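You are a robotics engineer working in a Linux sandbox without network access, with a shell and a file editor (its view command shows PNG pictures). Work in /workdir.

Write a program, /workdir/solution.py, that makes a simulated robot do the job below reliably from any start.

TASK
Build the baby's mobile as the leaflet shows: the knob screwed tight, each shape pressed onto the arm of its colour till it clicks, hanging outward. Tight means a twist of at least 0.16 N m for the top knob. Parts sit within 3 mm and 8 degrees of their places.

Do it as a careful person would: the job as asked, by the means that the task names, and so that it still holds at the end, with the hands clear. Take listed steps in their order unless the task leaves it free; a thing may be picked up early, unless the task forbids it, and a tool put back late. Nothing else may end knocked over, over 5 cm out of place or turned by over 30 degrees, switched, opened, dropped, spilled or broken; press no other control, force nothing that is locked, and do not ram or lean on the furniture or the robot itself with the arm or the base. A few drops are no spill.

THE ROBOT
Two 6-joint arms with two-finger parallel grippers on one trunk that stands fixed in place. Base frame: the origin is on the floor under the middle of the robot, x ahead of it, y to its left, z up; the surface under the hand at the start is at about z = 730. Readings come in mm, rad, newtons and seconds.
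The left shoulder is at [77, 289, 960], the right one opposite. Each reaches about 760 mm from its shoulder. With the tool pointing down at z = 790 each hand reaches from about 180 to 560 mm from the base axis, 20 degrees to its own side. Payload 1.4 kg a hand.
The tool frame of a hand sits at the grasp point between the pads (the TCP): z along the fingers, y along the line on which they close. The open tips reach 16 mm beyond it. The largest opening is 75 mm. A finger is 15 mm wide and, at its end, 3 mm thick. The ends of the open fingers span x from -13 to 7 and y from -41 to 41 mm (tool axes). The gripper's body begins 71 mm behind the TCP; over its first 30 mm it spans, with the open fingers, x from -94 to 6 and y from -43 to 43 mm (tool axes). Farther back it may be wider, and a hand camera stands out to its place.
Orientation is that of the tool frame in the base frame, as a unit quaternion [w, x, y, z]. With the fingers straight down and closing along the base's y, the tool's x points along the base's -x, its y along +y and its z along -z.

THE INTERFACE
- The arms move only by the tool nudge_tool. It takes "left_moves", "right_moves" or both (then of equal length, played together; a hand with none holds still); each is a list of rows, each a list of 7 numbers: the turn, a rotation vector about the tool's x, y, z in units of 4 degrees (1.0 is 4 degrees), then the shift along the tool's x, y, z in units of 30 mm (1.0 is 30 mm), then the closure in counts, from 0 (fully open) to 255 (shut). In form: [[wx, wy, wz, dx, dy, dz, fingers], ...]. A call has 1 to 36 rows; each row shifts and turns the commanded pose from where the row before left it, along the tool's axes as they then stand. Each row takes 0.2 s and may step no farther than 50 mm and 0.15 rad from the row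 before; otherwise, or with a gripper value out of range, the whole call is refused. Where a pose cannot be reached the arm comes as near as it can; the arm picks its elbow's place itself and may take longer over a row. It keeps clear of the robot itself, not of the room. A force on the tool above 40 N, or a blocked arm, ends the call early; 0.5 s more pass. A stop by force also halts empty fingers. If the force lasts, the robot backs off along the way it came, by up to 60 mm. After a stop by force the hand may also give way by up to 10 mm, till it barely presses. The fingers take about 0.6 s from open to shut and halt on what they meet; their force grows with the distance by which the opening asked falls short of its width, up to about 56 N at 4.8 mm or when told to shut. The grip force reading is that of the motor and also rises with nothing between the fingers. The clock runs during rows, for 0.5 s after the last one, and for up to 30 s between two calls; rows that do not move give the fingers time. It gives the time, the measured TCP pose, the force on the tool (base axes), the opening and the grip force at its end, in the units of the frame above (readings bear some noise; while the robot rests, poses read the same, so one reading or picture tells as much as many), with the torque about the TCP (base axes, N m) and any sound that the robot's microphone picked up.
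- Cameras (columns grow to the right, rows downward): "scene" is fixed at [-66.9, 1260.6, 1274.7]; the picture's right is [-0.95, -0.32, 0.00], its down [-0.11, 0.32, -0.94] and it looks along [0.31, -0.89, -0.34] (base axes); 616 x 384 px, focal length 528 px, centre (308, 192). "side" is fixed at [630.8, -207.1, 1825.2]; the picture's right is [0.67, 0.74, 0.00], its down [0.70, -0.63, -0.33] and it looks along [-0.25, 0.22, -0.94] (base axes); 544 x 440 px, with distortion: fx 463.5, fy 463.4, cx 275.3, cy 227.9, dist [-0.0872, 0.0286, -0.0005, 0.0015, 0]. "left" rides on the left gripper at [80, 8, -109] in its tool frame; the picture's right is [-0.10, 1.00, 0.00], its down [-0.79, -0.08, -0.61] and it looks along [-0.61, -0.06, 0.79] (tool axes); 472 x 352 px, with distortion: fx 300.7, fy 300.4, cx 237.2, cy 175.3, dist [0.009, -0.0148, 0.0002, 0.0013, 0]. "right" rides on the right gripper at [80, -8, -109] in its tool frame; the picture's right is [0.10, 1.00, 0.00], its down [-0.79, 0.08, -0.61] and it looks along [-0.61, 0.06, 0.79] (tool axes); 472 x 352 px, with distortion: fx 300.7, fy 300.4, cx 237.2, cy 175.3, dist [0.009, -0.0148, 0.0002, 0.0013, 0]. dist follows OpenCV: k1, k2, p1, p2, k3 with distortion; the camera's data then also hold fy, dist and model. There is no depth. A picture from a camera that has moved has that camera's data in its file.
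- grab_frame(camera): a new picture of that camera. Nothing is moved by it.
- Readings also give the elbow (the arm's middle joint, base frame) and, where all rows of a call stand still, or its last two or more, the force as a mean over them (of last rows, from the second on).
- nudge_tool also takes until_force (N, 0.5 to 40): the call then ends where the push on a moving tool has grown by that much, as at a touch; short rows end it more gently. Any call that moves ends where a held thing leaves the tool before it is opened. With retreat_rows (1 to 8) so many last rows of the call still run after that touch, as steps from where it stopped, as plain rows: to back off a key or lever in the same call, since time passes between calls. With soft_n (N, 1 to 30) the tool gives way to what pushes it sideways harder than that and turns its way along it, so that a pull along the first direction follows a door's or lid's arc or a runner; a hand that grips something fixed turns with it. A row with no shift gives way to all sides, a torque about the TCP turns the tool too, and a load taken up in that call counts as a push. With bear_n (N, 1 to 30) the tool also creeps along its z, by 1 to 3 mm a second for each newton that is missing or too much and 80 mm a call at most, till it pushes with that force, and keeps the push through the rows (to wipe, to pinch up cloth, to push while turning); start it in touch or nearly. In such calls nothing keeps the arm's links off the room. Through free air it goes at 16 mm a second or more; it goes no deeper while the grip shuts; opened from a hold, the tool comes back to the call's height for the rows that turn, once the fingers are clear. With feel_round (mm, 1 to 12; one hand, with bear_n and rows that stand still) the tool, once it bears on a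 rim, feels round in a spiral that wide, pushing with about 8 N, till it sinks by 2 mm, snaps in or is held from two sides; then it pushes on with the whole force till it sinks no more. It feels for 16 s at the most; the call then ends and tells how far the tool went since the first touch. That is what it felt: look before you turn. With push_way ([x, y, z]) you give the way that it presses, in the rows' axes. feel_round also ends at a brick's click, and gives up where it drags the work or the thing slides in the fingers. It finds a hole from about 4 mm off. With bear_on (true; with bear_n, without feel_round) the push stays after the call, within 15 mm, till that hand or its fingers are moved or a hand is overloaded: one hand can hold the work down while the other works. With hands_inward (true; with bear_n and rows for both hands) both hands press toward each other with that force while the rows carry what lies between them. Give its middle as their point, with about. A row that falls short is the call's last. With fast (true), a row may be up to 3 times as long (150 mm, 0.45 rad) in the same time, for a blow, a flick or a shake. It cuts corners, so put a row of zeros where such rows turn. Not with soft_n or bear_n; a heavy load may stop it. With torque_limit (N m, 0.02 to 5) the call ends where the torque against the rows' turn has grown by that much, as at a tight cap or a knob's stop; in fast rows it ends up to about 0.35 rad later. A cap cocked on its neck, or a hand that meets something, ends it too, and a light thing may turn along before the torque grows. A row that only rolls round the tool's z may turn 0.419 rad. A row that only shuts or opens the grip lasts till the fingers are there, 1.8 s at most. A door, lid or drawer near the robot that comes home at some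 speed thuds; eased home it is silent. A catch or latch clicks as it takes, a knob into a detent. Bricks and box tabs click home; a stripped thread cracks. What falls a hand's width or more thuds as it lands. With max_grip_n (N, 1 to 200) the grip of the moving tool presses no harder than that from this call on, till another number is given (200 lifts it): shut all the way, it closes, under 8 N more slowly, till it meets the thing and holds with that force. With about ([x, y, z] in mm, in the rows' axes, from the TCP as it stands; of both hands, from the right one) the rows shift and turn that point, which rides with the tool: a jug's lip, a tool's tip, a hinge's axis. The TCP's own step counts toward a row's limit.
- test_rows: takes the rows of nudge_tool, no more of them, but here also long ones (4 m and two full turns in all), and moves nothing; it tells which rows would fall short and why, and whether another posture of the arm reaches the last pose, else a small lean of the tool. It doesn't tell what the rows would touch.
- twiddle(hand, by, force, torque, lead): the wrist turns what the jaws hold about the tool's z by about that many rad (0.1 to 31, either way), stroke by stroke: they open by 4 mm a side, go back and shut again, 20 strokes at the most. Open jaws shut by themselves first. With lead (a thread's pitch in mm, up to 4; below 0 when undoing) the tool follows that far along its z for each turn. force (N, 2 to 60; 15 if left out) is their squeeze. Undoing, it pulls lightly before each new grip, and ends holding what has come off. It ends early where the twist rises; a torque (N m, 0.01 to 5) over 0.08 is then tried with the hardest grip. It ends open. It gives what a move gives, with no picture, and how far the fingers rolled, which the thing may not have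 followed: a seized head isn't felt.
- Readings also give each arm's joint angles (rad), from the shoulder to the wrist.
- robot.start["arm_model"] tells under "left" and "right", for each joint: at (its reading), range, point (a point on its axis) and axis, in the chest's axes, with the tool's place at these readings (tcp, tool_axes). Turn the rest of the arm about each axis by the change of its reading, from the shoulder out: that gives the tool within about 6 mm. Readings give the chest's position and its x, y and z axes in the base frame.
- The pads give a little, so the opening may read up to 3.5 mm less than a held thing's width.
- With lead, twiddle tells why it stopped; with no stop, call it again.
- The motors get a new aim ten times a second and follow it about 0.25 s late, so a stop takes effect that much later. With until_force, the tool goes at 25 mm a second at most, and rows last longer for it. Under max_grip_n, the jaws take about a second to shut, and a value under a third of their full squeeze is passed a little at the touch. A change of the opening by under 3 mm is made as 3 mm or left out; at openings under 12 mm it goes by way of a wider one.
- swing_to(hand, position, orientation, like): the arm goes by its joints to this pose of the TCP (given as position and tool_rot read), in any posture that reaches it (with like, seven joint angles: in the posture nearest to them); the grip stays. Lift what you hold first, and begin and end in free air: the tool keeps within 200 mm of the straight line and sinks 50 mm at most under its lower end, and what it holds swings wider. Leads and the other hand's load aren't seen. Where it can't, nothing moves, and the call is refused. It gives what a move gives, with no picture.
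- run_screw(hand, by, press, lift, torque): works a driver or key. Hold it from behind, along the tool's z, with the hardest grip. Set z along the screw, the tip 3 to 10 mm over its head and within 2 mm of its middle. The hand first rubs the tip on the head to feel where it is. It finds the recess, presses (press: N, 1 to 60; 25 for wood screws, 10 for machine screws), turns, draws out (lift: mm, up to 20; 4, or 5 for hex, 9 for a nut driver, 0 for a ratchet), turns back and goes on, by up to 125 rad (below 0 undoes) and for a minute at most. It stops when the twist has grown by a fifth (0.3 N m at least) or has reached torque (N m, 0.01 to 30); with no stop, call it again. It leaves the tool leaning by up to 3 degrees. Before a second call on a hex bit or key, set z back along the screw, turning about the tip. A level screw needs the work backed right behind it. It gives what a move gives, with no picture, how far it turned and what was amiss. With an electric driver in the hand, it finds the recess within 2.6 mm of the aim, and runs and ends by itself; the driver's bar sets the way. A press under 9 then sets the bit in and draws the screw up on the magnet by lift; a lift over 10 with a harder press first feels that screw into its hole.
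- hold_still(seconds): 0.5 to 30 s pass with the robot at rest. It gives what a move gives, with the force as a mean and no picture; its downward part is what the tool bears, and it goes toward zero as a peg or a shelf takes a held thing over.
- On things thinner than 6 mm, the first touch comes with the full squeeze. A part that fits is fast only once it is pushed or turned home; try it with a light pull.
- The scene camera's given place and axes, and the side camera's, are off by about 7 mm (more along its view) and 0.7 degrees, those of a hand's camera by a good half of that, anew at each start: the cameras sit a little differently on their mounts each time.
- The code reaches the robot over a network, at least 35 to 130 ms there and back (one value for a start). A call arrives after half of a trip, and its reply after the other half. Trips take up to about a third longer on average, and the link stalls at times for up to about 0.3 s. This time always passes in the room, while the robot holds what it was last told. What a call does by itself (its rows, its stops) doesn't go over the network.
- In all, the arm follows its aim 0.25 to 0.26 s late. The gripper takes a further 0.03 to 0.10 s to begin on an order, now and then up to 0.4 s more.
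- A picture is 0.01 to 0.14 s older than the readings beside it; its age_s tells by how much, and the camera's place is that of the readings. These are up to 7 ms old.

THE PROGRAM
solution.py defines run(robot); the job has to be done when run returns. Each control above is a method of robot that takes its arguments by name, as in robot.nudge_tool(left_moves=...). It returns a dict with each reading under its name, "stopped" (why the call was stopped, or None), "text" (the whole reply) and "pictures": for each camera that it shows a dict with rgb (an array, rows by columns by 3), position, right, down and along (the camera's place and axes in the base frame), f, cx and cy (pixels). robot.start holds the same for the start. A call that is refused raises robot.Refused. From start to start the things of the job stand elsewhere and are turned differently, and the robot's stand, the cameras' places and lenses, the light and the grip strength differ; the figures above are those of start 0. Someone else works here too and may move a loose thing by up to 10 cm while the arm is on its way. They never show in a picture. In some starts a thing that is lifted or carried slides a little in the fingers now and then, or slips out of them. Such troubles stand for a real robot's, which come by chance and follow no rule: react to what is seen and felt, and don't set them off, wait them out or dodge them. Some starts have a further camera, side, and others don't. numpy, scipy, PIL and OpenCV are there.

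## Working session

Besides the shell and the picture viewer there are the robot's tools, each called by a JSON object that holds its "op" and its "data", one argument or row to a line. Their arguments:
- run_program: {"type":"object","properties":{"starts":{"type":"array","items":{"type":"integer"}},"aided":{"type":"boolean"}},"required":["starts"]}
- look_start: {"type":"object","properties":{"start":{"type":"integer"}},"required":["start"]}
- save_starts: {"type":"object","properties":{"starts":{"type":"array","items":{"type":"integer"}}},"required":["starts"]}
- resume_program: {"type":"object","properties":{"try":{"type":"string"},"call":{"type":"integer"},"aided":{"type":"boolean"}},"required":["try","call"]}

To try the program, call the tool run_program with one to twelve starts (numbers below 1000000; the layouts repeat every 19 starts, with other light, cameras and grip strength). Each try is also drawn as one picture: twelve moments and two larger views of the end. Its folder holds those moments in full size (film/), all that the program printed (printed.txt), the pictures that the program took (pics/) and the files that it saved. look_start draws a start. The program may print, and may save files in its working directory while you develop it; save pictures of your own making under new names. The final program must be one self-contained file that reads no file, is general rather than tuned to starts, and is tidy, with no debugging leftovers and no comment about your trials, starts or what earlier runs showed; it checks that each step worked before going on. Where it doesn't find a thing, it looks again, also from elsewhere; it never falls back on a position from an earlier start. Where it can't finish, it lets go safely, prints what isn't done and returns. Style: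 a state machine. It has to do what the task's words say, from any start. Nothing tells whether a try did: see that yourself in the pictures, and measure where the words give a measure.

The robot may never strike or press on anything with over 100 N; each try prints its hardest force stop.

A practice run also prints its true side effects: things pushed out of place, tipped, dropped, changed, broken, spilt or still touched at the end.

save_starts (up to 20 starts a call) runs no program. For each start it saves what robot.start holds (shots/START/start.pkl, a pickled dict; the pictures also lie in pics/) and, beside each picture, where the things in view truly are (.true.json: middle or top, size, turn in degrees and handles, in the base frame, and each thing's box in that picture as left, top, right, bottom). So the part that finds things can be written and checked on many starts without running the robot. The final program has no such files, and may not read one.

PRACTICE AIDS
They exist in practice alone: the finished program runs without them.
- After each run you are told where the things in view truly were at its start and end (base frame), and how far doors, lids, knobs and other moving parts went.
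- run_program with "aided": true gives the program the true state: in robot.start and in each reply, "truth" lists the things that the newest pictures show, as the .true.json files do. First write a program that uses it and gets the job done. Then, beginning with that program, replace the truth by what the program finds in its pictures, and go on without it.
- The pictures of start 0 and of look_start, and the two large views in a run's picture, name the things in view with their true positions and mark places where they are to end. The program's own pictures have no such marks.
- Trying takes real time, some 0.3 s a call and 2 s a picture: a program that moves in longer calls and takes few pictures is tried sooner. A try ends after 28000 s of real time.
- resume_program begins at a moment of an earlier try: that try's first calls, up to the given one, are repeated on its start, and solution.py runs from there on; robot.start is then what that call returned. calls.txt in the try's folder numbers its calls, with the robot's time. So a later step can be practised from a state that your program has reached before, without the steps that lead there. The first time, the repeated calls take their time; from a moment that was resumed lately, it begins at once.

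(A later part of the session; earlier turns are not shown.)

```bash
cd /workdir; cat src/b_kin.py | sed -n 1,80p; cat > dev/y14.py <<'EOF'
for r,n in (('057_start110',150),('047_start72',160),('045_start15',159),('048_start113',153),('047_start75',161)):
    j=job_of(r,n);w=j.world;print(r,j.state,j.part,w.pose('disc')[:3,3].round(1))
    p=Planner(w,'disc');G=p.grasps;tools=p.start.pose@G.tools
    jo=w.rough_joints('left',tools);lw=leeway(jo);lean=np.degrees(np.arccos(-tools[:,2,2]))
    for L in (40,45,50,55):
        ks=np.flatnonzero((abs(lean-L)<2.4)&(tools[:,2,0]<0))
        k=ks[np.nan_to_num(lw[ks],nan=-9).argmax()]
        T=tools[k];P=carried(T,BODY_PIECES.corners);g=P[:,2]-w.ground(P)
        print('  lean',L,'best leeway %.2f'%lw[k],jo[k].round(2),'n ok',(lw[ks]>0.05).sum(),'body gap %.1f'%g.min(),'pad',carried(inverse(G.tools[k]),G.points[k]).round(1),'cost',p.costs('left',p.start)[k], p.obstacles['left'].gaps(jo[k],62,T).round(1))
EOF
dev/r.sh dev/y14.py
```

```text
# ---------------------------------------------------------------------------------------------------------------------
# The arms

SIDES = {"left": 1, "right": -1}
OTHER = {"left": "right", "right": "left"}
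SHOULDERS = {side: np.array([60.0, 300.0 * sign, 960.0]) for side, sign in SIDES.items()}
SHOULDER_OFFSET, UPPER_ARM, FOREARM, ELBOW_KINK, WRIST_LINK = 20.0, 264.0, np.hypot(60, 245), np.arctan2(60, 245), 74.0
WRIST_TO_TCP = np.array([44.0, 0.0, 166.3])
LINK_MASSES = np.array([1.4, 1.0, 0.47, 0.4, 0.6])
STIFFNESS = np.array([300.0, 300.0, 300.0, 24.0, 24.0, 10.0])  # N m for each rad
# The elbow stops short of its full stretch, where the force reading is of no use.
LOWEST = np.array([-2.0, -1.3, 0.5, -1.536, 0.035, -2.059])
HIGHEST = np.array([2.0, 2.05, 2.95, 1.536, 3.107, 2.059])
FULL_OPENING = 75.0


def arm_chain(side, joints):
    """A point on each joint's axis, the axes, and the tool's pose."""
    sign = SIDES[side]
    out = np.array([np.cos(joints[0]), -sign * np.sin(joints[0]), 0])
    across = np.array([-out[1], out[0], 0])
    pitch = joints[1] + joints[2] + joints[3]
    angles = np.array([joints[1], joints[1] + joints[2] - ELBOW_KINK, pitch, pitch + np.pi / 2])
    upper, fore, link, swivel = np.sin(angles)[:, None] * out + np.cos(angles)[:, None] * UP
    steps = [SHOULDERS[side], SHOULDER_OFFSET * out, UPPER_ARM * upper, FOREARM * fore, WRIST_LINK * link, 0 * UP]
    points = np.cumsum(steps, 0)
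    z = link * np.sin(joints[4]) - sign * across * np.cos(joints[4])
    y = across * np.sin(joints[4]) + sign * link * np.cos(joints[4])
    cos, sin = np.cos(joints[5]), sign * np.sin(joints[5])
    turn = np.stack([swivel * cos - y * sin, y * cos + swivel * sin, z], 1)
    axes = np.array([-sign * UP, across, across, across, -sign * swivel, -sign * z])
    return points, axes, frame(points[5] + turn @ WRIST_TO_TCP, turn)


def tool_pose(side, joints):
    return arm_chain(side, joints)[2]


def arm_joints(side, poses):
    """The joint angles for one pose of the tool or for an array of them; NaN where it is out of reach."""
    sign = SIDES[side]
    x, z = poses[..., :3, 0], poses[..., :3, 2]
    wrist = poses[..., :3, 3] - poses[..., :3, :3] @ WRIST_TO_TCP - SHOULDERS[side]
    heading = np.arctan2(wrist[..., 1], wrist[..., 0])
    cos, sin = np.cos(heading), np.sin(heading)
    pitch = np.arctan2(z[..., 0] * cos + z[..., 1] * sin, z[..., 2]) % (2 * np.pi)
    swivel = np.stack([np.cos(pitch) * cos, np.cos(pitch) * sin, -np.sin(pitch)], -1)
    sideways = np.arccos(np.clip(sign * (z[..., 0] * sin - z[..., 1] * cos), -1, 1))
    roll = np.arctan2(-sign * np.sum(np.cross(z, swivel) * x, -1), np.sum(swivel * x, -1))
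    out = np.hypot(wrist[..., 0], wrist[..., 1]) - SHOULDER_OFFSET - WRIST_LINK * np.sin(pitch)
    up = wrist[..., 2] - WRIST_LINK * np.cos(pitch)
    bend = (out ** 2 + up ** 2 - UPPER_ARM ** 2 - FOREARM ** 2) / (2 * UPPER_ARM * FOREARM)
    bend = np.arccos(np.where(np.abs(bend) < 1, bend, np.nan))
    lean = np.arctan2(out, up) - np.arctan2(FOREARM * np.sin(bend), UPPER_ARM + FOREARM * np.cos(bend))
    return np.stack([-sign * heading, lean, bend + ELBOW_KINK, pitch - lean - bend - ELBOW_KINK, sideways, roll], -1)


def leeway(joints):
    """How far the joints are from their nearest limit, or the wrist from standing over the shoulder; below zero beyond."""
    pitches = np.cumsum(joints[..., 1:4], -1) - (0, ELBOW_KINK, 0)
    out = SHOULDER_OFFSET + np.sin(pitches) @ (UPPER_ARM, FOREARM, WRIST_LINK)
    return np.nan_to_num(np.minimum(np.minimum(joints - LOWEST, HIGHEST - joints).min(-1), (out - 70) / 300), nan=-1.0)


def weight_torques(side, joints):
    """The torques (N m) of the arm's own weight about its joints."""
    points, axes, tool = arm_chain(side, joints)
    centres = np.vstack([(points[1:4] + points[2:5]) / 2, points[4], points[4] + 70 * tool[:3, 2]])
    beyond = np.triu(np.ones((6, 5)), -1) * LINK_MASSES
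    moment = beyond @ centres - beyond.sum(1)[:, None] * points
    return 9.81e-3 * (moment[:, 0] * axes[:, 1] - moment[:, 1] * axes[:, 0])


def camera_mount(side):
    """The pose of a hand's camera in the tool frame, as built."""
    sign = SIDES[side]
    axes = np.array([[-0.0975 * sign, 0.9952, 0], [-0.7873, -0.077 * sign, -0.6118], [-0.609, -0.0595 * sign, 0.791]])
    return frame((80, 7.65 * sign, -109), Rotation.from_matrix(axes.T).as_matrix())


057_start110 State.PICK disc [754.3 361.1 730.7]Traceback (most recent call last):
  File "/tmp/t_y14.py_18018.py", line 2964, in <module>
    print('  lean',L,'best leeway %.2f'%lw[k],jo[k].round(2),'n ok',(lw[ks]>0.05).sum(),'body gap %.1f'%g.min(),'pad',carried(inverse(G.tools[k]),G.points[k]).round(1),'cost',p.costs('left',p.start)[k], p.obstacles['left'].gaps(jo[k],62,T).round(1))
                                                                                                                                                                                                           ~~~~~~~~~~~~~~~~~~~~~~~~^^^^^^^^^^^^
  File "/tmp/t_y14.py_18018.py", line 1344, in gaps
    links = np.minimum(self.tree.query(centres, distance_upper_bound=120)[0], self.off_ground(centres))
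                       ~~~~~~~~~~~~~~~^^^^^^^^^^^^^^^^^^^^^^^^^^^^^^^^^^^
  File "scipy/spatial/_ckdtree.pyx", line 794, in scipy.spatial._ckdtree.cKDTree.query
ValueError: 'x' must be finite, check for nan or inf values
```

```bash
cd /workdir; sed -i "s/, p.obstacles\['left'\].gaps(jo\[k\],62,T).round(1))/, lw[k]>-1 and p.obstacles['left'].gaps(jo[k],62,T).round(1), [round(float(leeway(w.rough_joints('left',shift(-d)@T))),2) for d in (3,6,9,12,18)])/" dev/y14.py; sed -i "s/k=ks\[np.nan_to_num(lw\[ks\],nan=-9).argmax()\]/k=ks[np.argmin(norm(carried(tools[ks[0]],np.zeros(3))*0+tools[ks,:3,3]-tools[ks,:3,:3]@WRIST_TO_TCP-SHOULDERS['left'],axis=1))]/" dev/y14.py; dev/r.sh dev/y14.py
```

```text
057_start110 State.PICK disc [754.3 361.1 730.7]
  lean 40 best leeway -1.00 [-0.07   nan   nan   nan  1.64  0.06] n ok 0 body gap 48.1 pad [-2.5 -0.  12.5] cost inf False [-1.0, -1.0, -1.0, -1.0, -1.0]
  lean 45 best leeway -1.00 [-0.07   nan   nan   nan  1.65  0.06] n ok 0 body gap 35.3 pad [-2.5  0.  12.5] cost inf False [-1.0, -1.0, -1.0, -0.14, 0.07]
  lean 50 best leeway 0.05 [-0.07  1.48  0.55  0.3   1.65  0.06] n ok 1 body gap 22.2 pad [-2.5  0.  12.5] cost 3.039569682716972 [-2.5 19.4 50.4 60. ] [0.12, 0.18, 0.23, 0.27, 0.36]
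  lean 55 best leeway 0.32 [-0.07  1.38  0.82  0.04  1.66  0.06] n ok 18 body gap 0.0 pad [-2.5  0.  12.5] cost 1.8676937245607481 [-7.  18.9 55.7 60. ] [0.36, 0.4, 0.44, 0.47, 0.53]
047_start72 State.PICK disc [754.3 348.2 729.8]
  lean 40 best leeway -1.00 [-0.07   nan   nan   nan  1.64  0.06] n ok 0 body gap 45.1 pad [-2.5 -0.  12.5] cost inf False [-1.0, -1.0, -1.0, -1.0, -1.0]
  lean 45 best leeway -1.00 [-0.06   nan   nan   nan  1.65  0.06] n ok 0 body gap 23.3 pad [-2.5  0.  12.5] cost inf False [-1.0, -0.18, -0.03, 0.05, 0.18]
  lean 50 best leeway 0.16 [-0.06  1.45  0.66  0.22  1.66  0.06] n ok 6 body gap 10.2 pad [-2.5  0.  12.5] cost 2.0420460675212673 [-3.4 16.8 55.  60. ] [0.21, 0.26, 0.3, 0.34, 0.41]
  lean 55 best leeway 0.38 [-0.06  1.37  0.88 -0.01  1.66  0.05] n ok 20 body gap -3.0 pad [-2.5  0.  12.5] cost 1.852906856530331 [-10.   16.6  59.   60. ] [0.41, 0.45, 0.48, 0.51, 0.57]
045_start15 State.PICK disc [744.8 357.8 729.9]
  lean 40 best leeway -1.00 [-0.06   nan   nan   nan  1.67  0.1 ] n ok 0 body gap 45.5 pad [-2.5 -0.  12.5] cost inf False [-1.0, -1.0, -1.0, -1.0, -1.0]
  lean 45 best leeway -1.00 [-0.06   nan   nan   nan  1.68  0.1 ] n ok 0 body gap 23.6 pad [-2.5  0.  12.5] cost inf False [-1.0, -1.0, -0.07, 0.03, 0.16]
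  lean 50 best leeway 0.14 [-0.06  1.44  0.64  0.25  1.69  0.09] n ok 6 body gap 10.5 pad [-2.5  0.  12.5] cost 2.1103368090438037 [-3.2 20.5 54.2 60. ] [0.19, 0.24, 0.28, 0.32, 0.4]
  lean 55 best leeway 0.37 [-0.05  1.36  0.87  0.01  1.7   0.09] n ok 22 body gap -2.7 pad [-2.5  0.  12.5] cost 1.8577436191643315 [-9.7 20.3 58.3 60. ] [0.4, 0.44, 0.47, 0.5, 0.56]
048_start113 State.PICK disc [699.3 320.4 729.8]
  lean 40 best leeway 0.34 [-0.04  1.29  0.84  0.36  1.58  0.  ] n ok 22 body gap 36.0 pad [-2.5  0.  12.5] cost 1.5838413002400193 [-2.8 12.6 64.1 60. ] [0.38, 0.41, 0.45, 0.48, 0.54]
  lean 45 best leeway 0.54 [-0.04  1.22  1.04  0.14  1.59 -0.  ] n ok 30 body gap 23.1 pad [-2.5 -0.  12.5] cost 1.5765783428519342 [-3.1  3.4 67.8 60. ] [0.57, 0.6, 0.63, 0.65, 0.71]
  lean 50 best leeway 0.70 [-0.03  1.18  1.2  -0.05  1.59 -0.01] n ok 36 body gap 10.0 pad [-2.5 -0.  12.5] cost 1.6454468975665022 [-3.3 -0.5 69.8 60. ] [0.72, 0.74, 0.77, 0.79, 0.84]
  lean 55 best leeway 0.81 [-0.03  1.16  1.31 -0.24  1.6  -0.01] n ok 42 body gap -3.2 pad [-2.5 -0.  12.5] cost 1.7405129604470215 [-10.2  -3.   70.8  60. ] [0.84, 0.86, 0.88, 0.9, 0.94]
047_start75 State.PICK disc [699.3 319.2 731. ]
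  lean 40 best leeway 0.24 [-0.03  1.33  0.74  0.45  1.59  0.03] n ok 14 body gap 41.0 pad [-2.5  0.  12.5] cost 1.6695061469370336 [-1.6 19.1 64.2 60. ] [0.29, 0.33, 0.37, 0.4, 0.47]
  lean 45 best leeway 0.48 [-0.03  1.24  0.98  0.22  1.6   0.03] n ok 25 body gap 28.2 pad [-2.5 -0.  12.5] cost 1.5697847589323641 [-1.9  8.2 68.7 60. ] [0.51, 0.54, 0.57, 0.59, 0.65]
  lean 50 best leeway 0.64 [-0.03  1.19  1.14  0.02  1.61  0.02] n ok 36 body gap 15.1 pad [-2.5 -0.  12.5] cost 1.623078394663481 [-2.2  3.  71.2 60. ] [0.67, 0.69, 0.72, 0.74, 0.79]
  lean 55 best leeway 0.77 [-0.03  1.16  1.27 -0.17  1.62  0.01] n ok 36 body gap 2.0 pad [-2.5 -0.  12.5] cost 1.7108911769197679 [-5.   0.8 72.5 60. ] [0.79, 0.81, 0.84, 0.86, 0.9]
```

```bash
cd /workdir; python3 - <<'EOF'
exec(open('dev/ed.py').read())
sub('''    return level((0, 0, height), range(0, 360, 15), width)
''','''    middle = level((0, 0, height), range(0, 360, 15), width)
    short = [Pinch(pinch.pose @ shift(-4), width, 1.0, False) for pinch in middle]  # for the very end of the arm's reach
    return middle + short if name == "disc" else middle
''')
sub('BODY_MARGIN, BODY_HEADROOM = 8.0, 7.0 ','BODY_MARGIN, BODY_HEADROOM = 8.0, 10.0 ')
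EOF
(dev/r.sh dev/y1.py 055_start110 146 disc 8 > /tmp/o1.txt 2>&1 &  dev/r.sh dev/y11.py 055_start110 146 > /tmp/o2.txt 2>&1; wait); cat /tmp/o1.txt /tmp/o2.txt;dev/two.sh dev/y12.py 047_start72 045_start15 048_start113 048_start112 055_start115 047_start75 2>&1 | tail -40
```

```text
pose [[0.63, -0.78, 0.02, 754.42], [0.78, 0.63, 0.01, 360.6], [-0.02, 0.01, 1.0, 730.71]] middle [755. 361. 735.] site [320.  80. 739.] foot [322.  82. 739.]
left 15552 reach 523 500 finite 68
   1.5 1882 52 True 54.0 0.15 1.1 [ 1.8  7.5 52.3] [ 3.6  8.1 53.6] 0.16
   1.4 11096 52 False 49.0 0.12 1.2 [ 1.7 22.1 52.8] [10.6 23.8 54.1] 0.13
   1.3 1450 52 True 54.0 0.27 1.1 [ 1.6 21.2 54.9] [ 3.3 22.7 56.2] 0.28
   1.2 10880 52 False 49.0 0.0 inf [ 1.5 30.  49.9] [10.4 30.  51.2] 0.01
   1.1 1018 52 True 54.0 0.19 1.2 [ 1.4 29.2 53. ] [ 2.7 29.1 54.3] 0.2
   -0.1 11308 52 False 54.0 0.24 1.9 [ 0.2  7.2 54.4] [ 2.   8.1 55.7] 0.25
   -0.2 11095 52 False 49.0 0.08 2.5 [ 0.1 21.9 51.6] [ 9.  23.5 52.9] 0.09
   -0.5 1880 52 True 54.0 0.18 2.1 [-0.2  7.5 52.6] [ 1.6  8.  54. ] 0.19
right 15552 reach 0 0 finite 0
State.PICK disc 0.0 4.171428203582764
    left 3.81230875107848 True 52 [322.  81. 911.] [-0.  0.  1.]
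State.PICK yellow/blue arm 0.0 5.331233263015747
    left 1.0839702107622209 True 17.8 [322.  81. 919.] [ 0. -0.  1.]
State.PICK pink/teal arm 0.0 6.065965414047241
    left 1.2074149406860957 True 17.8 [322.  81. 929.] [-0. -0.  1.]
State.PICK orange/purple arm 0.0 6.814836502075195
    left 1.2626117383886148 True 17.8 [322.  81. 939.] [-0.  0.  1.]
State.PICK knob 0.0 7.663607358932495
    left 0.4300306943261261 True 29.2 [322.  81. 957.] [0. 0. 1.]
State.TIGHTEN knob 0.0 7.664092302322388
047_start72 160 disc 732 [754. 348. 734.] ('left', np.float64(3.5), 50) 4
047_start72 646 moon 564 [ 581. -366.  755.] ('right', np.float64(0.3), 10) 117
045_start15 159 disc 723 [745. 358. 734.] ('left', np.float64(3.8), 50) 3
045_start15 702 moon 564 [ 582. -361.  755.] ('right', np.float64(0.3), 10) 119
048_start113 153 disc 678 [699. 320. 734.] ('left', np.float64(1.2), 45) 26
048_start113 280 knob 568 [567. 153. 752.] ('left', np.float64(0.2), 21) 246
048_start113 600 star 663 [636. -58. 740.] ('right', np.float64(1.7), 31) 47
048_start113 763 moon 641 [ 660. -214.  750.] ('right', np.float64(1.2), 32) 10
048_start112 130 disc 594 [558.  58. 743.] ('left', np.float64(0.7), 25) 838
048_start112 164 yellow/blue arm 619 [632. 389. 741.] ('left', np.float64(0.9), 39) 6
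048_start112 741 star 581 [ 596. -362.  745.] ('right', np.float64(1.0), 38) 157
055_start115 160 disc 561 [574. 234. 743.] ('left', np.float64(0.6), 19) 1386
055_start115 326 knob 629 [578.  10. 751.] ('left', np.float64(0.5), 30) 196
055_start115 781 star 566 [ 578. -236.  741.] ('right', np.float64(0.7), 16) 26
047_start75 161 disc 678 [699. 319. 735.] ('left', np.float64(1.0), 43) 33
047_start75 348 knob 565 [564. 153. 752.] ('left', np.float64(0.2), 20) 292
047_start75 679 star 657 [631. -61. 740.] ('right', np.float64(1.7), 31) 48
047_start75 880 moon 636 [ 655. -217.  751.] ('right', np.float64(1.2), 31) 11
```

```bash
cd /workdir; python3 - <<'EOF'
exec(open('dev/ed.py').read())
sub('''        ground = min(self.off_ground(corners).min(), self.off_ground(carried(tool, BODY_PIECES.corners)).min() - self.headroom)
        return np.array([ground, gripper, rest, load])
''','''        body = carried(tool, BODY_PIECES.corners)
        ground = min(self.off_ground(corners).min(), self.off_ground(body, 2 * self.headroom).min() - self.headroom)
        return np.array([ground, gripper, rest, load])
''')
sub('''    def off_ground(self, points):
        return points[:, 2] - self.world.ground(points)
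''','''    def off_ground(self, points, margin=0):
        return points[:, 2] - self.world.ground(points, margin)
''')
EOF
(dev/r.sh dev/y1.py 055_start110 146 disc 8 > /tmp/o1.txt 2>&1 &  dev/r.sh dev/y11.py 055_start110 146 > /tmp/o2.txt 2>&1; wait); cat /tmp/o1.txt /tmp/o2.txt;dev/two.sh dev/y12.py 047_start72 045_start15 2>&1 | tail -40
```

```text
pose [[0.63, -0.78, 0.02, 754.42], [0.78, 0.63, 0.01, 360.6], [-0.02, 0.01, 1.0, 730.71]] middle [755. 361. 735.] site [320.  80. 739.] foot [322.  82. 739.]
left 15552 reach 523 500 finite 68
   1.4 11096 52 False 49.0 0.12 1.2 [ 1.7 22.1 52.8] [10.6 23.8 54.1] 0.13
   1.2 10880 52 False 49.0 0.0 inf [ 1.5 30.  49.9] [10.4 30.  51.2] 0.01
   -0.2 11095 52 False 49.0 0.08 2.5 [ 0.1 21.9 51.6] [ 9.  23.5 52.9] 0.09
   -2.6 11094 52 False 49.0 0.03 inf [-2.3 21.5 50.1] [ 6.6 22.9 51.4] 0.04
   -2.9 1457 52 True 49.0 0.02 inf [-2.6 21.5 49.7] [ 6.3 22.9 51.1] 0.03
   -4.7 1882 52 True 54.0 0.15 1.1 [-4.4  7.5 52.3] [ 3.6  8.1 53.6] 0.16
   -4.8 11309 52 False 54.0 0.27 0.9 [-4.5  6.5 55.3] [ 3.5  9.  56.6] 0.28
   -5.0 1450 52 True 54.0 0.27 1.1 [-4.7 21.2 54.9] [ 3.3 22.7 56.2] 0.28
right 15552 reach 0 0 finite 0
State.PICK disc 0.0 9.791938066482544
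    left 6.467573150622888 False 52 [550. 100. 739.] [0. 0. 1.]
State.PICK disc 0.0 10.109124422073364
    left 0.8794905827615369 True 52 [322.  81. 911.] [-0.  0.  1.]
State.PICK yellow/blue arm 0.0 11.15088152885437
    left 1.0839702107622209 True 17.8 [322.  81. 919.] [ 0. -0.  1.]
State.PICK pink/teal arm 0.0 11.814837217330933
    left 1.2074149406860957 True 17.8 [322.  81. 929.] [-0. -0.  1.]
State.PICK orange/purple arm 0.0 12.538532733917236
    left 1.2626117383886148 True 17.8 [322.  81. 939.] [-0.  0.  1.]
State.PICK knob 0.0 13.363912582397461
    left 0.4300306943261261 True 29.2 [322.  81. 957.] [0. 0. 1.]
State.TIGHTEN knob 0.0 13.364305019378662
047_start72 160 disc 732 [754. 348. 734.] ('left', np.float64(3.5), 50) 4
047_start72 646 moon 564 [ 581. -366.  755.] ('right', np.float64(0.3), 10) 117
045_start15 159 disc 723 [745. 358. 734.] ('left', np.float64(3.8), 50) 3
045_start15 702 moon 564 [ 582. -361.  755.] ('right', np.float64(0.3), 10) 119
```

```bash
cd /workdir; python3 - <<'EOF'
exec(open('dev/ed.py').read())
between('''    middle = level((0, 0, height), range(0, 360, 15), width)
''','''    return middle + short if name == "disc" else middle
''','''    across = level((0, 0, height), range(0, 360, 15), width)
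    # At the very end of the arm's reach, the disc can also be pinched short of its middle.
    short = [Pinch(pinch.pose @ shift(-offset, 0, 0.5), width, offset / 3, False) for pinch in across for offset in (3, 6)]
''')
EOF
grep -n "across = level" -B2 -A5 src/f_plan.py
```

```text
236-        return cap + ends + stem + list(plate_pinches(name))
237-    height, width = {"foot": (36, 44.4), "disc": (5.5, 52), "knob": (12, 29.2)}[name]
238:    across = level((0, 0, height), range(0, 360, 15), width)
239-    # At the very end of the arm's reach, the disc can also be pinched short of its middle.
240-    short = [Pinch(pinch.pose @ shift(-offset, 0, 0.5), width, offset / 3, False) for pinch in across for offset in (3, 6)]
241-    return middle + short if name == "disc" else middle
242-
243-
```

```bash
cd /workdir; python3 - <<'EOF'
exec(open('dev/ed.py').read())
sub('''    return middle + short if name == "disc" else middle
''','''    return across + short if name == "disc" else across
''')
EOF
(dev/r.sh dev/y1.py 055_start110 146 disc 8 > /tmp/o1.txt 2>&1 &  dev/r.sh dev/y11.py 055_start110 146 > /tmp/o2.txt 2>&1; wait); cat /tmp/o1.txt /tmp/o2.txt;dev/two.sh dev/y12.py 047_start72 045_start15 2>&1 | tail -40; ./mk.py -r 055_start110 146 ; cat > /tmp/exp.py <<'EOF'
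EXP_AT=lambda job: job.world.built_in('disc') and job.state==State.CHOOSE
EOF
./mk.py -r 055_start110 146 /tmp/exp.py
```

```text
pose [[0.63, -0.78, 0.02, 754.42], [0.78, 0.63, 0.01, 360.6], [-0.02, 0.01, 1.0, 730.71]] middle [755. 361. 735.] site [320.  80. 739.] foot [322.  82. 739.]
left 20736 reach 712 678 finite 96
   2.2 12392 52 False 49.0 0.01 inf [ 2.5  7.4 50.1] [11.4  9.7 51.4] 0.0
   2.0 11960 52 False 49.0 0.16 1.0 [ 2.3 22.3 53.9] [11.2 24.  55.1] 0.16
   1.9 11744 52 False 49.0 0.1 1.3 [ 2.2 22.1 52.4] [11.1 23.8 53.6] 0.1
   1.7 11528 52 False 49.0 0.05 2.1 [ 2.  30.  51.2] [10.9 30.  52.5] 0.06
   0.3 11959 52 False 49.0 0.12 1.4 [ 0.6 22.  52.8] [ 9.5 23.7 54. ] 0.13
   0.2 11743 52 False 49.0 0.06 2.1 [ 0.5 21.8 51. ] [ 9.5 23.5 52.3] 0.06
   0.1 11527 52 False 49.0 0.0 inf [ 0.4 30.  49.8] [ 9.3 30.  51.1] 0.01
   -2.1 11742 52 False 49.0 0.0 inf [-1.8 21.5 49.4] [ 7.1 22.9 50.8] 0.01
right 20736 reach 0 0 finite 0
State.PICK disc 0.0 15.433525085449219
    left 6.409799049553023 False 52 [550. 100. 739.] [0. 0. 1.]
State.PICK disc 0.0 15.840253829956055
    left 0.8794905827615369 True 52 [322.  81. 911.] [-0.  0.  1.]
State.PICK yellow/blue arm 0.0 16.901222229003906
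    left 1.0839702107622209 True 17.8 [322.  81. 919.] [ 0. -0.  1.]
State.PICK pink/teal arm 0.0 17.607653379440308
    left 1.2074149406860957 True 17.8 [322.  81. 929.] [-0. -0.  1.]
State.PICK orange/purple arm 0.0 18.306633472442627
    left 1.2626117383886148 True 17.8 [322.  81. 939.] [-0.  0.  1.]
State.PICK knob 0.0 19.171719074249268
    left 0.4300306943261261 True 29.2 [322.  81. 957.] [0. 0. 1.]
State.TIGHTEN knob 0.0 19.172096729278564
047_start72 160 disc 732 [754. 348. 734.] ('left', np.float64(3.5), 50) 7
047_start72 646 moon 564 [ 581. -366.  755.] ('right', np.float64(0.3), 10) 117
045_start15 159 disc 723 [745. 358. 734.] ('left', np.float64(3.8), 50) 6
045_start15 702 moon 564 [ 582. -361.  755.] ('right', np.float64(0.3), 10) 119
resume runs/055_start110 146
resume runs/055_start110 146
```

{"op": "resume_program", "data": {
  "try": "runs/055_start110",
  "call": 146,
  "aided": true
}}

```text
start 110: the program ran to its end; ended at 402 s after 59 calls; force stops 0; side effects: none; picture: runs/058_start110/film.png
truly, at the start (base frame, mm): weighted foot middle [475.0, 24.0, 760.0], turned 87.0 degrees; mobile mast middle [320.0, 87.0, 749.0], turned 104.0 degrees; hub disc middle [738.0, 360.0, 734.0], turned -4.0 degrees; yellow and blue arm middle [468.0, 378.0, 748.0], turned -90.0 degrees; pink and teal arm middle [325.0, 460.0, 748.0], turned 79.0 degrees; orange and purple arm middle [403.0, 378.0, 748.0], turned 90.0 degrees; top knob middle [470.0, 189.0, 751.0], turned 61.0 degrees; yellow hanging star middle [489.0, -167.0, 745.0], turned 93.0 degrees; blue hanging cloud middle [383.0, -297.0, 799.0], turned 0.0 degrees; pink hanging heart middle [303.0, -128.0, 744.0], turned -104.0 degrees; teal hanging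 fish middle [513.0, -297.0, 800.0], turned 0.0 degrees; orange hanging sun middle [315.0, -178.0, 745.0], turned -172.0 degrees; purple hanging moon middle [575.0, -359.0, 755.0], turned -50.0 degrees; green project board middle [420.0, 88.0, 782.0], turned -90.0 degrees
truly, at the end (base frame, mm): weighted foot middle [308.0, 84.0, 760.0], turned -90.0 degrees; mobile mast middle [308.0, 84.0, 856.0], turned 90.0 degrees; hub disc middle [308.0, 83.0, 915.0], turned -32.0 degrees; yellow and blue arm middle [468.0, 378.0, 748.0], turned -90.0 degrees; pink and teal arm middle [325.0, 460.0, 748.0], turned 79.0 degrees; orange and purple arm middle [403.0, 378.0, 748.0], turned 90.0 degrees; top knob middle [470.0, 189.0, 751.0], turned 61.0 degrees; yellow hanging star middle [489.0, -167.0, 745.0], turned 93.0 degrees; blue hanging cloud middle [383.0, -297.0, 799.0], turned 0.0 degrees; pink hanging heart middle [303.0, -128.0, 744.0], turned -104.0 degrees; teal hanging fish middle [513.0, -297.0, 800.0], turned 0.0 degrees; orange hanging sun middle [315.0, -178.0, 745.0], turned -172.0 degrees; purple hanging moon middle [575.0, -359.0, 755.0], turned -50.0 degrees; green project board middle [420.0, 88.0, 782.0], turned -90.0 degrees
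calls 205 clock 401 real 174 cpu 23
```

```bash
cd /workdir; ./ff 058_start110 146 205 "" 200 | head -40; rm /tmp/exp.py; cp -r src src_058; ./mkfinal.py && python3 dev/unused.py; wc solution.py; cat mkfinal.py; tail -30 solution.py; sed -n 1,45p solution.py
```

```text
--- 058_start110 146-205
[146] == RECOVER disc
[148] == CHOOSE disc
[148] == LOCATE disc
[150] == CHOOSE disc
[150] == PICK disc left cost 6.2 w 52 [550. 85.] lean 49/50
[157] at grasp [-0.3 -0.29 -0.74] [-10.8 -1.6 2.4]
[158] gripped 49.4 52
[160] lifted 49.4 [-0.61 0.31 -1.04 0.11 0.22 -0.15]
[160] == CARRY disc
[163] == LAY disc left cost 1.6 w 52 [550. 85.] lean 50/50
[166] down [-1.05 -0.2 -1. 0. 0. -0. ] [-3.9 1. 3.2]
[169] == CHOOSE disc
[169] == LOCATE disc
[172] == CHOOSE disc
[172] == PICK disc left cost 1.2 w 52 seat lean 20/20
[180] at grasp [-0.13 0.28 -0.6 ] [-8.1 3.7 2.1]
[181] gripped 50.5 52
[183] lifted 50.5 [-0.09 0.11 -0.49 0.34 -0.04 0.35]
[183] == CARRY disc
[185] == SLIDE_ON disc
[192] fit [ 0.98 -0.54 57.58 -0.15 -0.13 0.22] 0.18 [-3.5 1.3 -2.4] mast [321.81 82.13] [-0.12 -0.05]
[198] fit [ 0.09 0.11 39.84 -0.04 0.08 -0.23] 0.17 [ 2. -2.4 2. ] mast [321.63 82.1 ] [-0.06 -0.1 ]
[199] peck 0 [ 0.13 1.15 28.93 1.95 0.72 -0.28] [-2.9 1.9 -1.1]
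[200] slid [ 0.19 0.88 22.27 0.14 0.21 -0.1 ] [ 3.3 -3. 0.8]
[201] == RELEASE disc
[203] == VERIFY disc
[205] seated [-0.28 -0.07 0.37 0.29 0.06 -0.33] [0.01 0.12] 0.2062116294941702
[205] leaflet [-22 2 1]; foot [0 0 0]; mast [0 0 0]; disc [0 1 0]; knob [1 0 1]; yellow/blue arm [2 0 1]; pink/teal arm [2 0 1]; orange/purple arm [2 0 1]; cloud [-2 0 0]; fish [-2 0 0]; moon [-2 -1 0
2818 lines; 0 over 130; False
unused: []
undefined: set()
  2818  17845 149831 solution.py
#!/usr/bin/env python3
"""mkfinal.py : builds the final solution.py (no dev logging)"""
import glob,re
s=''.join(open(f).read().rstrip('\n')+'\n\n\n' for f in sorted(glob.glob('src/[a-z]_*.py')))
s=''.join(l for l in s.splitlines(True) if not re.match(r'\s*log\(',l))
s+='''def run(robot):
    job = Job(robot)
    while job.state:
        job.step()
'''
open('solution.py','w').write(s);compile(s,'solution.py','exec')
print(len(s.splitlines()),'lines;',sum(len(l)>130 for l in s.splitlines()),'over 130;', 'log(' in s.replace('np.log(',''))
            hand.withdraw()
        if "board" in world:
            hand.look()
        if self.holding() and self.plan.goal is self.tried_place:
            with suppress(Setback):
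                self.view(self.goal_pose()[:3, 3], (270, 380))
        if world.built_in(self.part):
            return State.CHOOSE if self.part in world.sure else State.VERIFY
        world.sure.discard(self.part)
        return State.CHOOSE

    def finish(self):
        """Sets down what is still held, and takes the hands clear."""
        for hand in self.hands.values():
            with suppress(Setback, self.cell.robot.Refused):
                for name in self.world.children(hand.side):
                    hand.set_down()
                    self.world.forget(name)
                hand.open()
                hand.withdraw()
                hand.travel(PARKED, polite=True)
        undone = [name for name in PARTS[1:] if not self.world.built_in(name)] + ["tightening the knob"] * (not self.tight)
        print("Not done: " + ", ".join(undone) if undone else "The mobile is built.")
        return None


def run(robot):
    job = Job(robot)
    while job.state:
        job.step()
"""Builds the table mobile: foot, mast, hub disc, three arms, top knob, six shapes.

The hands' cameras match mesh models of the parts to their pictures. One Kalman filter keeps the parts' poses together
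with the errors of both arms, so that every picture also calibrates the arm that took it. A planner chooses grasps and
paths that are free of collisions, and a state machine takes each part from where it lies to its seat and checks it.
Lengths are in mm and angles in rad, unless a name says degrees. A pose is a 4 x 4 matrix.
"""
import copy
from collections import Counter, namedtuple
from contextlib import suppress
from enum import Enum, auto
from functools import lru_cache
from itertools import product

import cv2
import numpy as np
from scipy.spatial import ConvexHull, cKDTree
from scipy.spatial.transform import Rotation

# ---------------------------------------------------------------------------------------------------------------------
# Poses

AHEAD, LEFT, UP = np.eye(3)
DEGREE = np.pi / 180
norm = np.linalg.norm


def unit(vector):
    return np.asarray(vector, float) / norm(vector)


def frame(position=(0, 0, 0), turn=(0, 0, 0)):
    """The pose with this position and this turn, given as a rotation vector or as a matrix."""
    pose, turn = np.eye(4), np.array(turn, float)
    pose[:3, :3] = turn if turn.ndim == 2 else cv2.Rodrigues(turn)[0]
    pose[:3, 3] = position
    return pose


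def shift(x=0.0, y=0.0, z=0.0):
    return frame((x, y, z))


def spin(axis, degrees):
    return frame(turn=axis * degrees * DEGREE)
```

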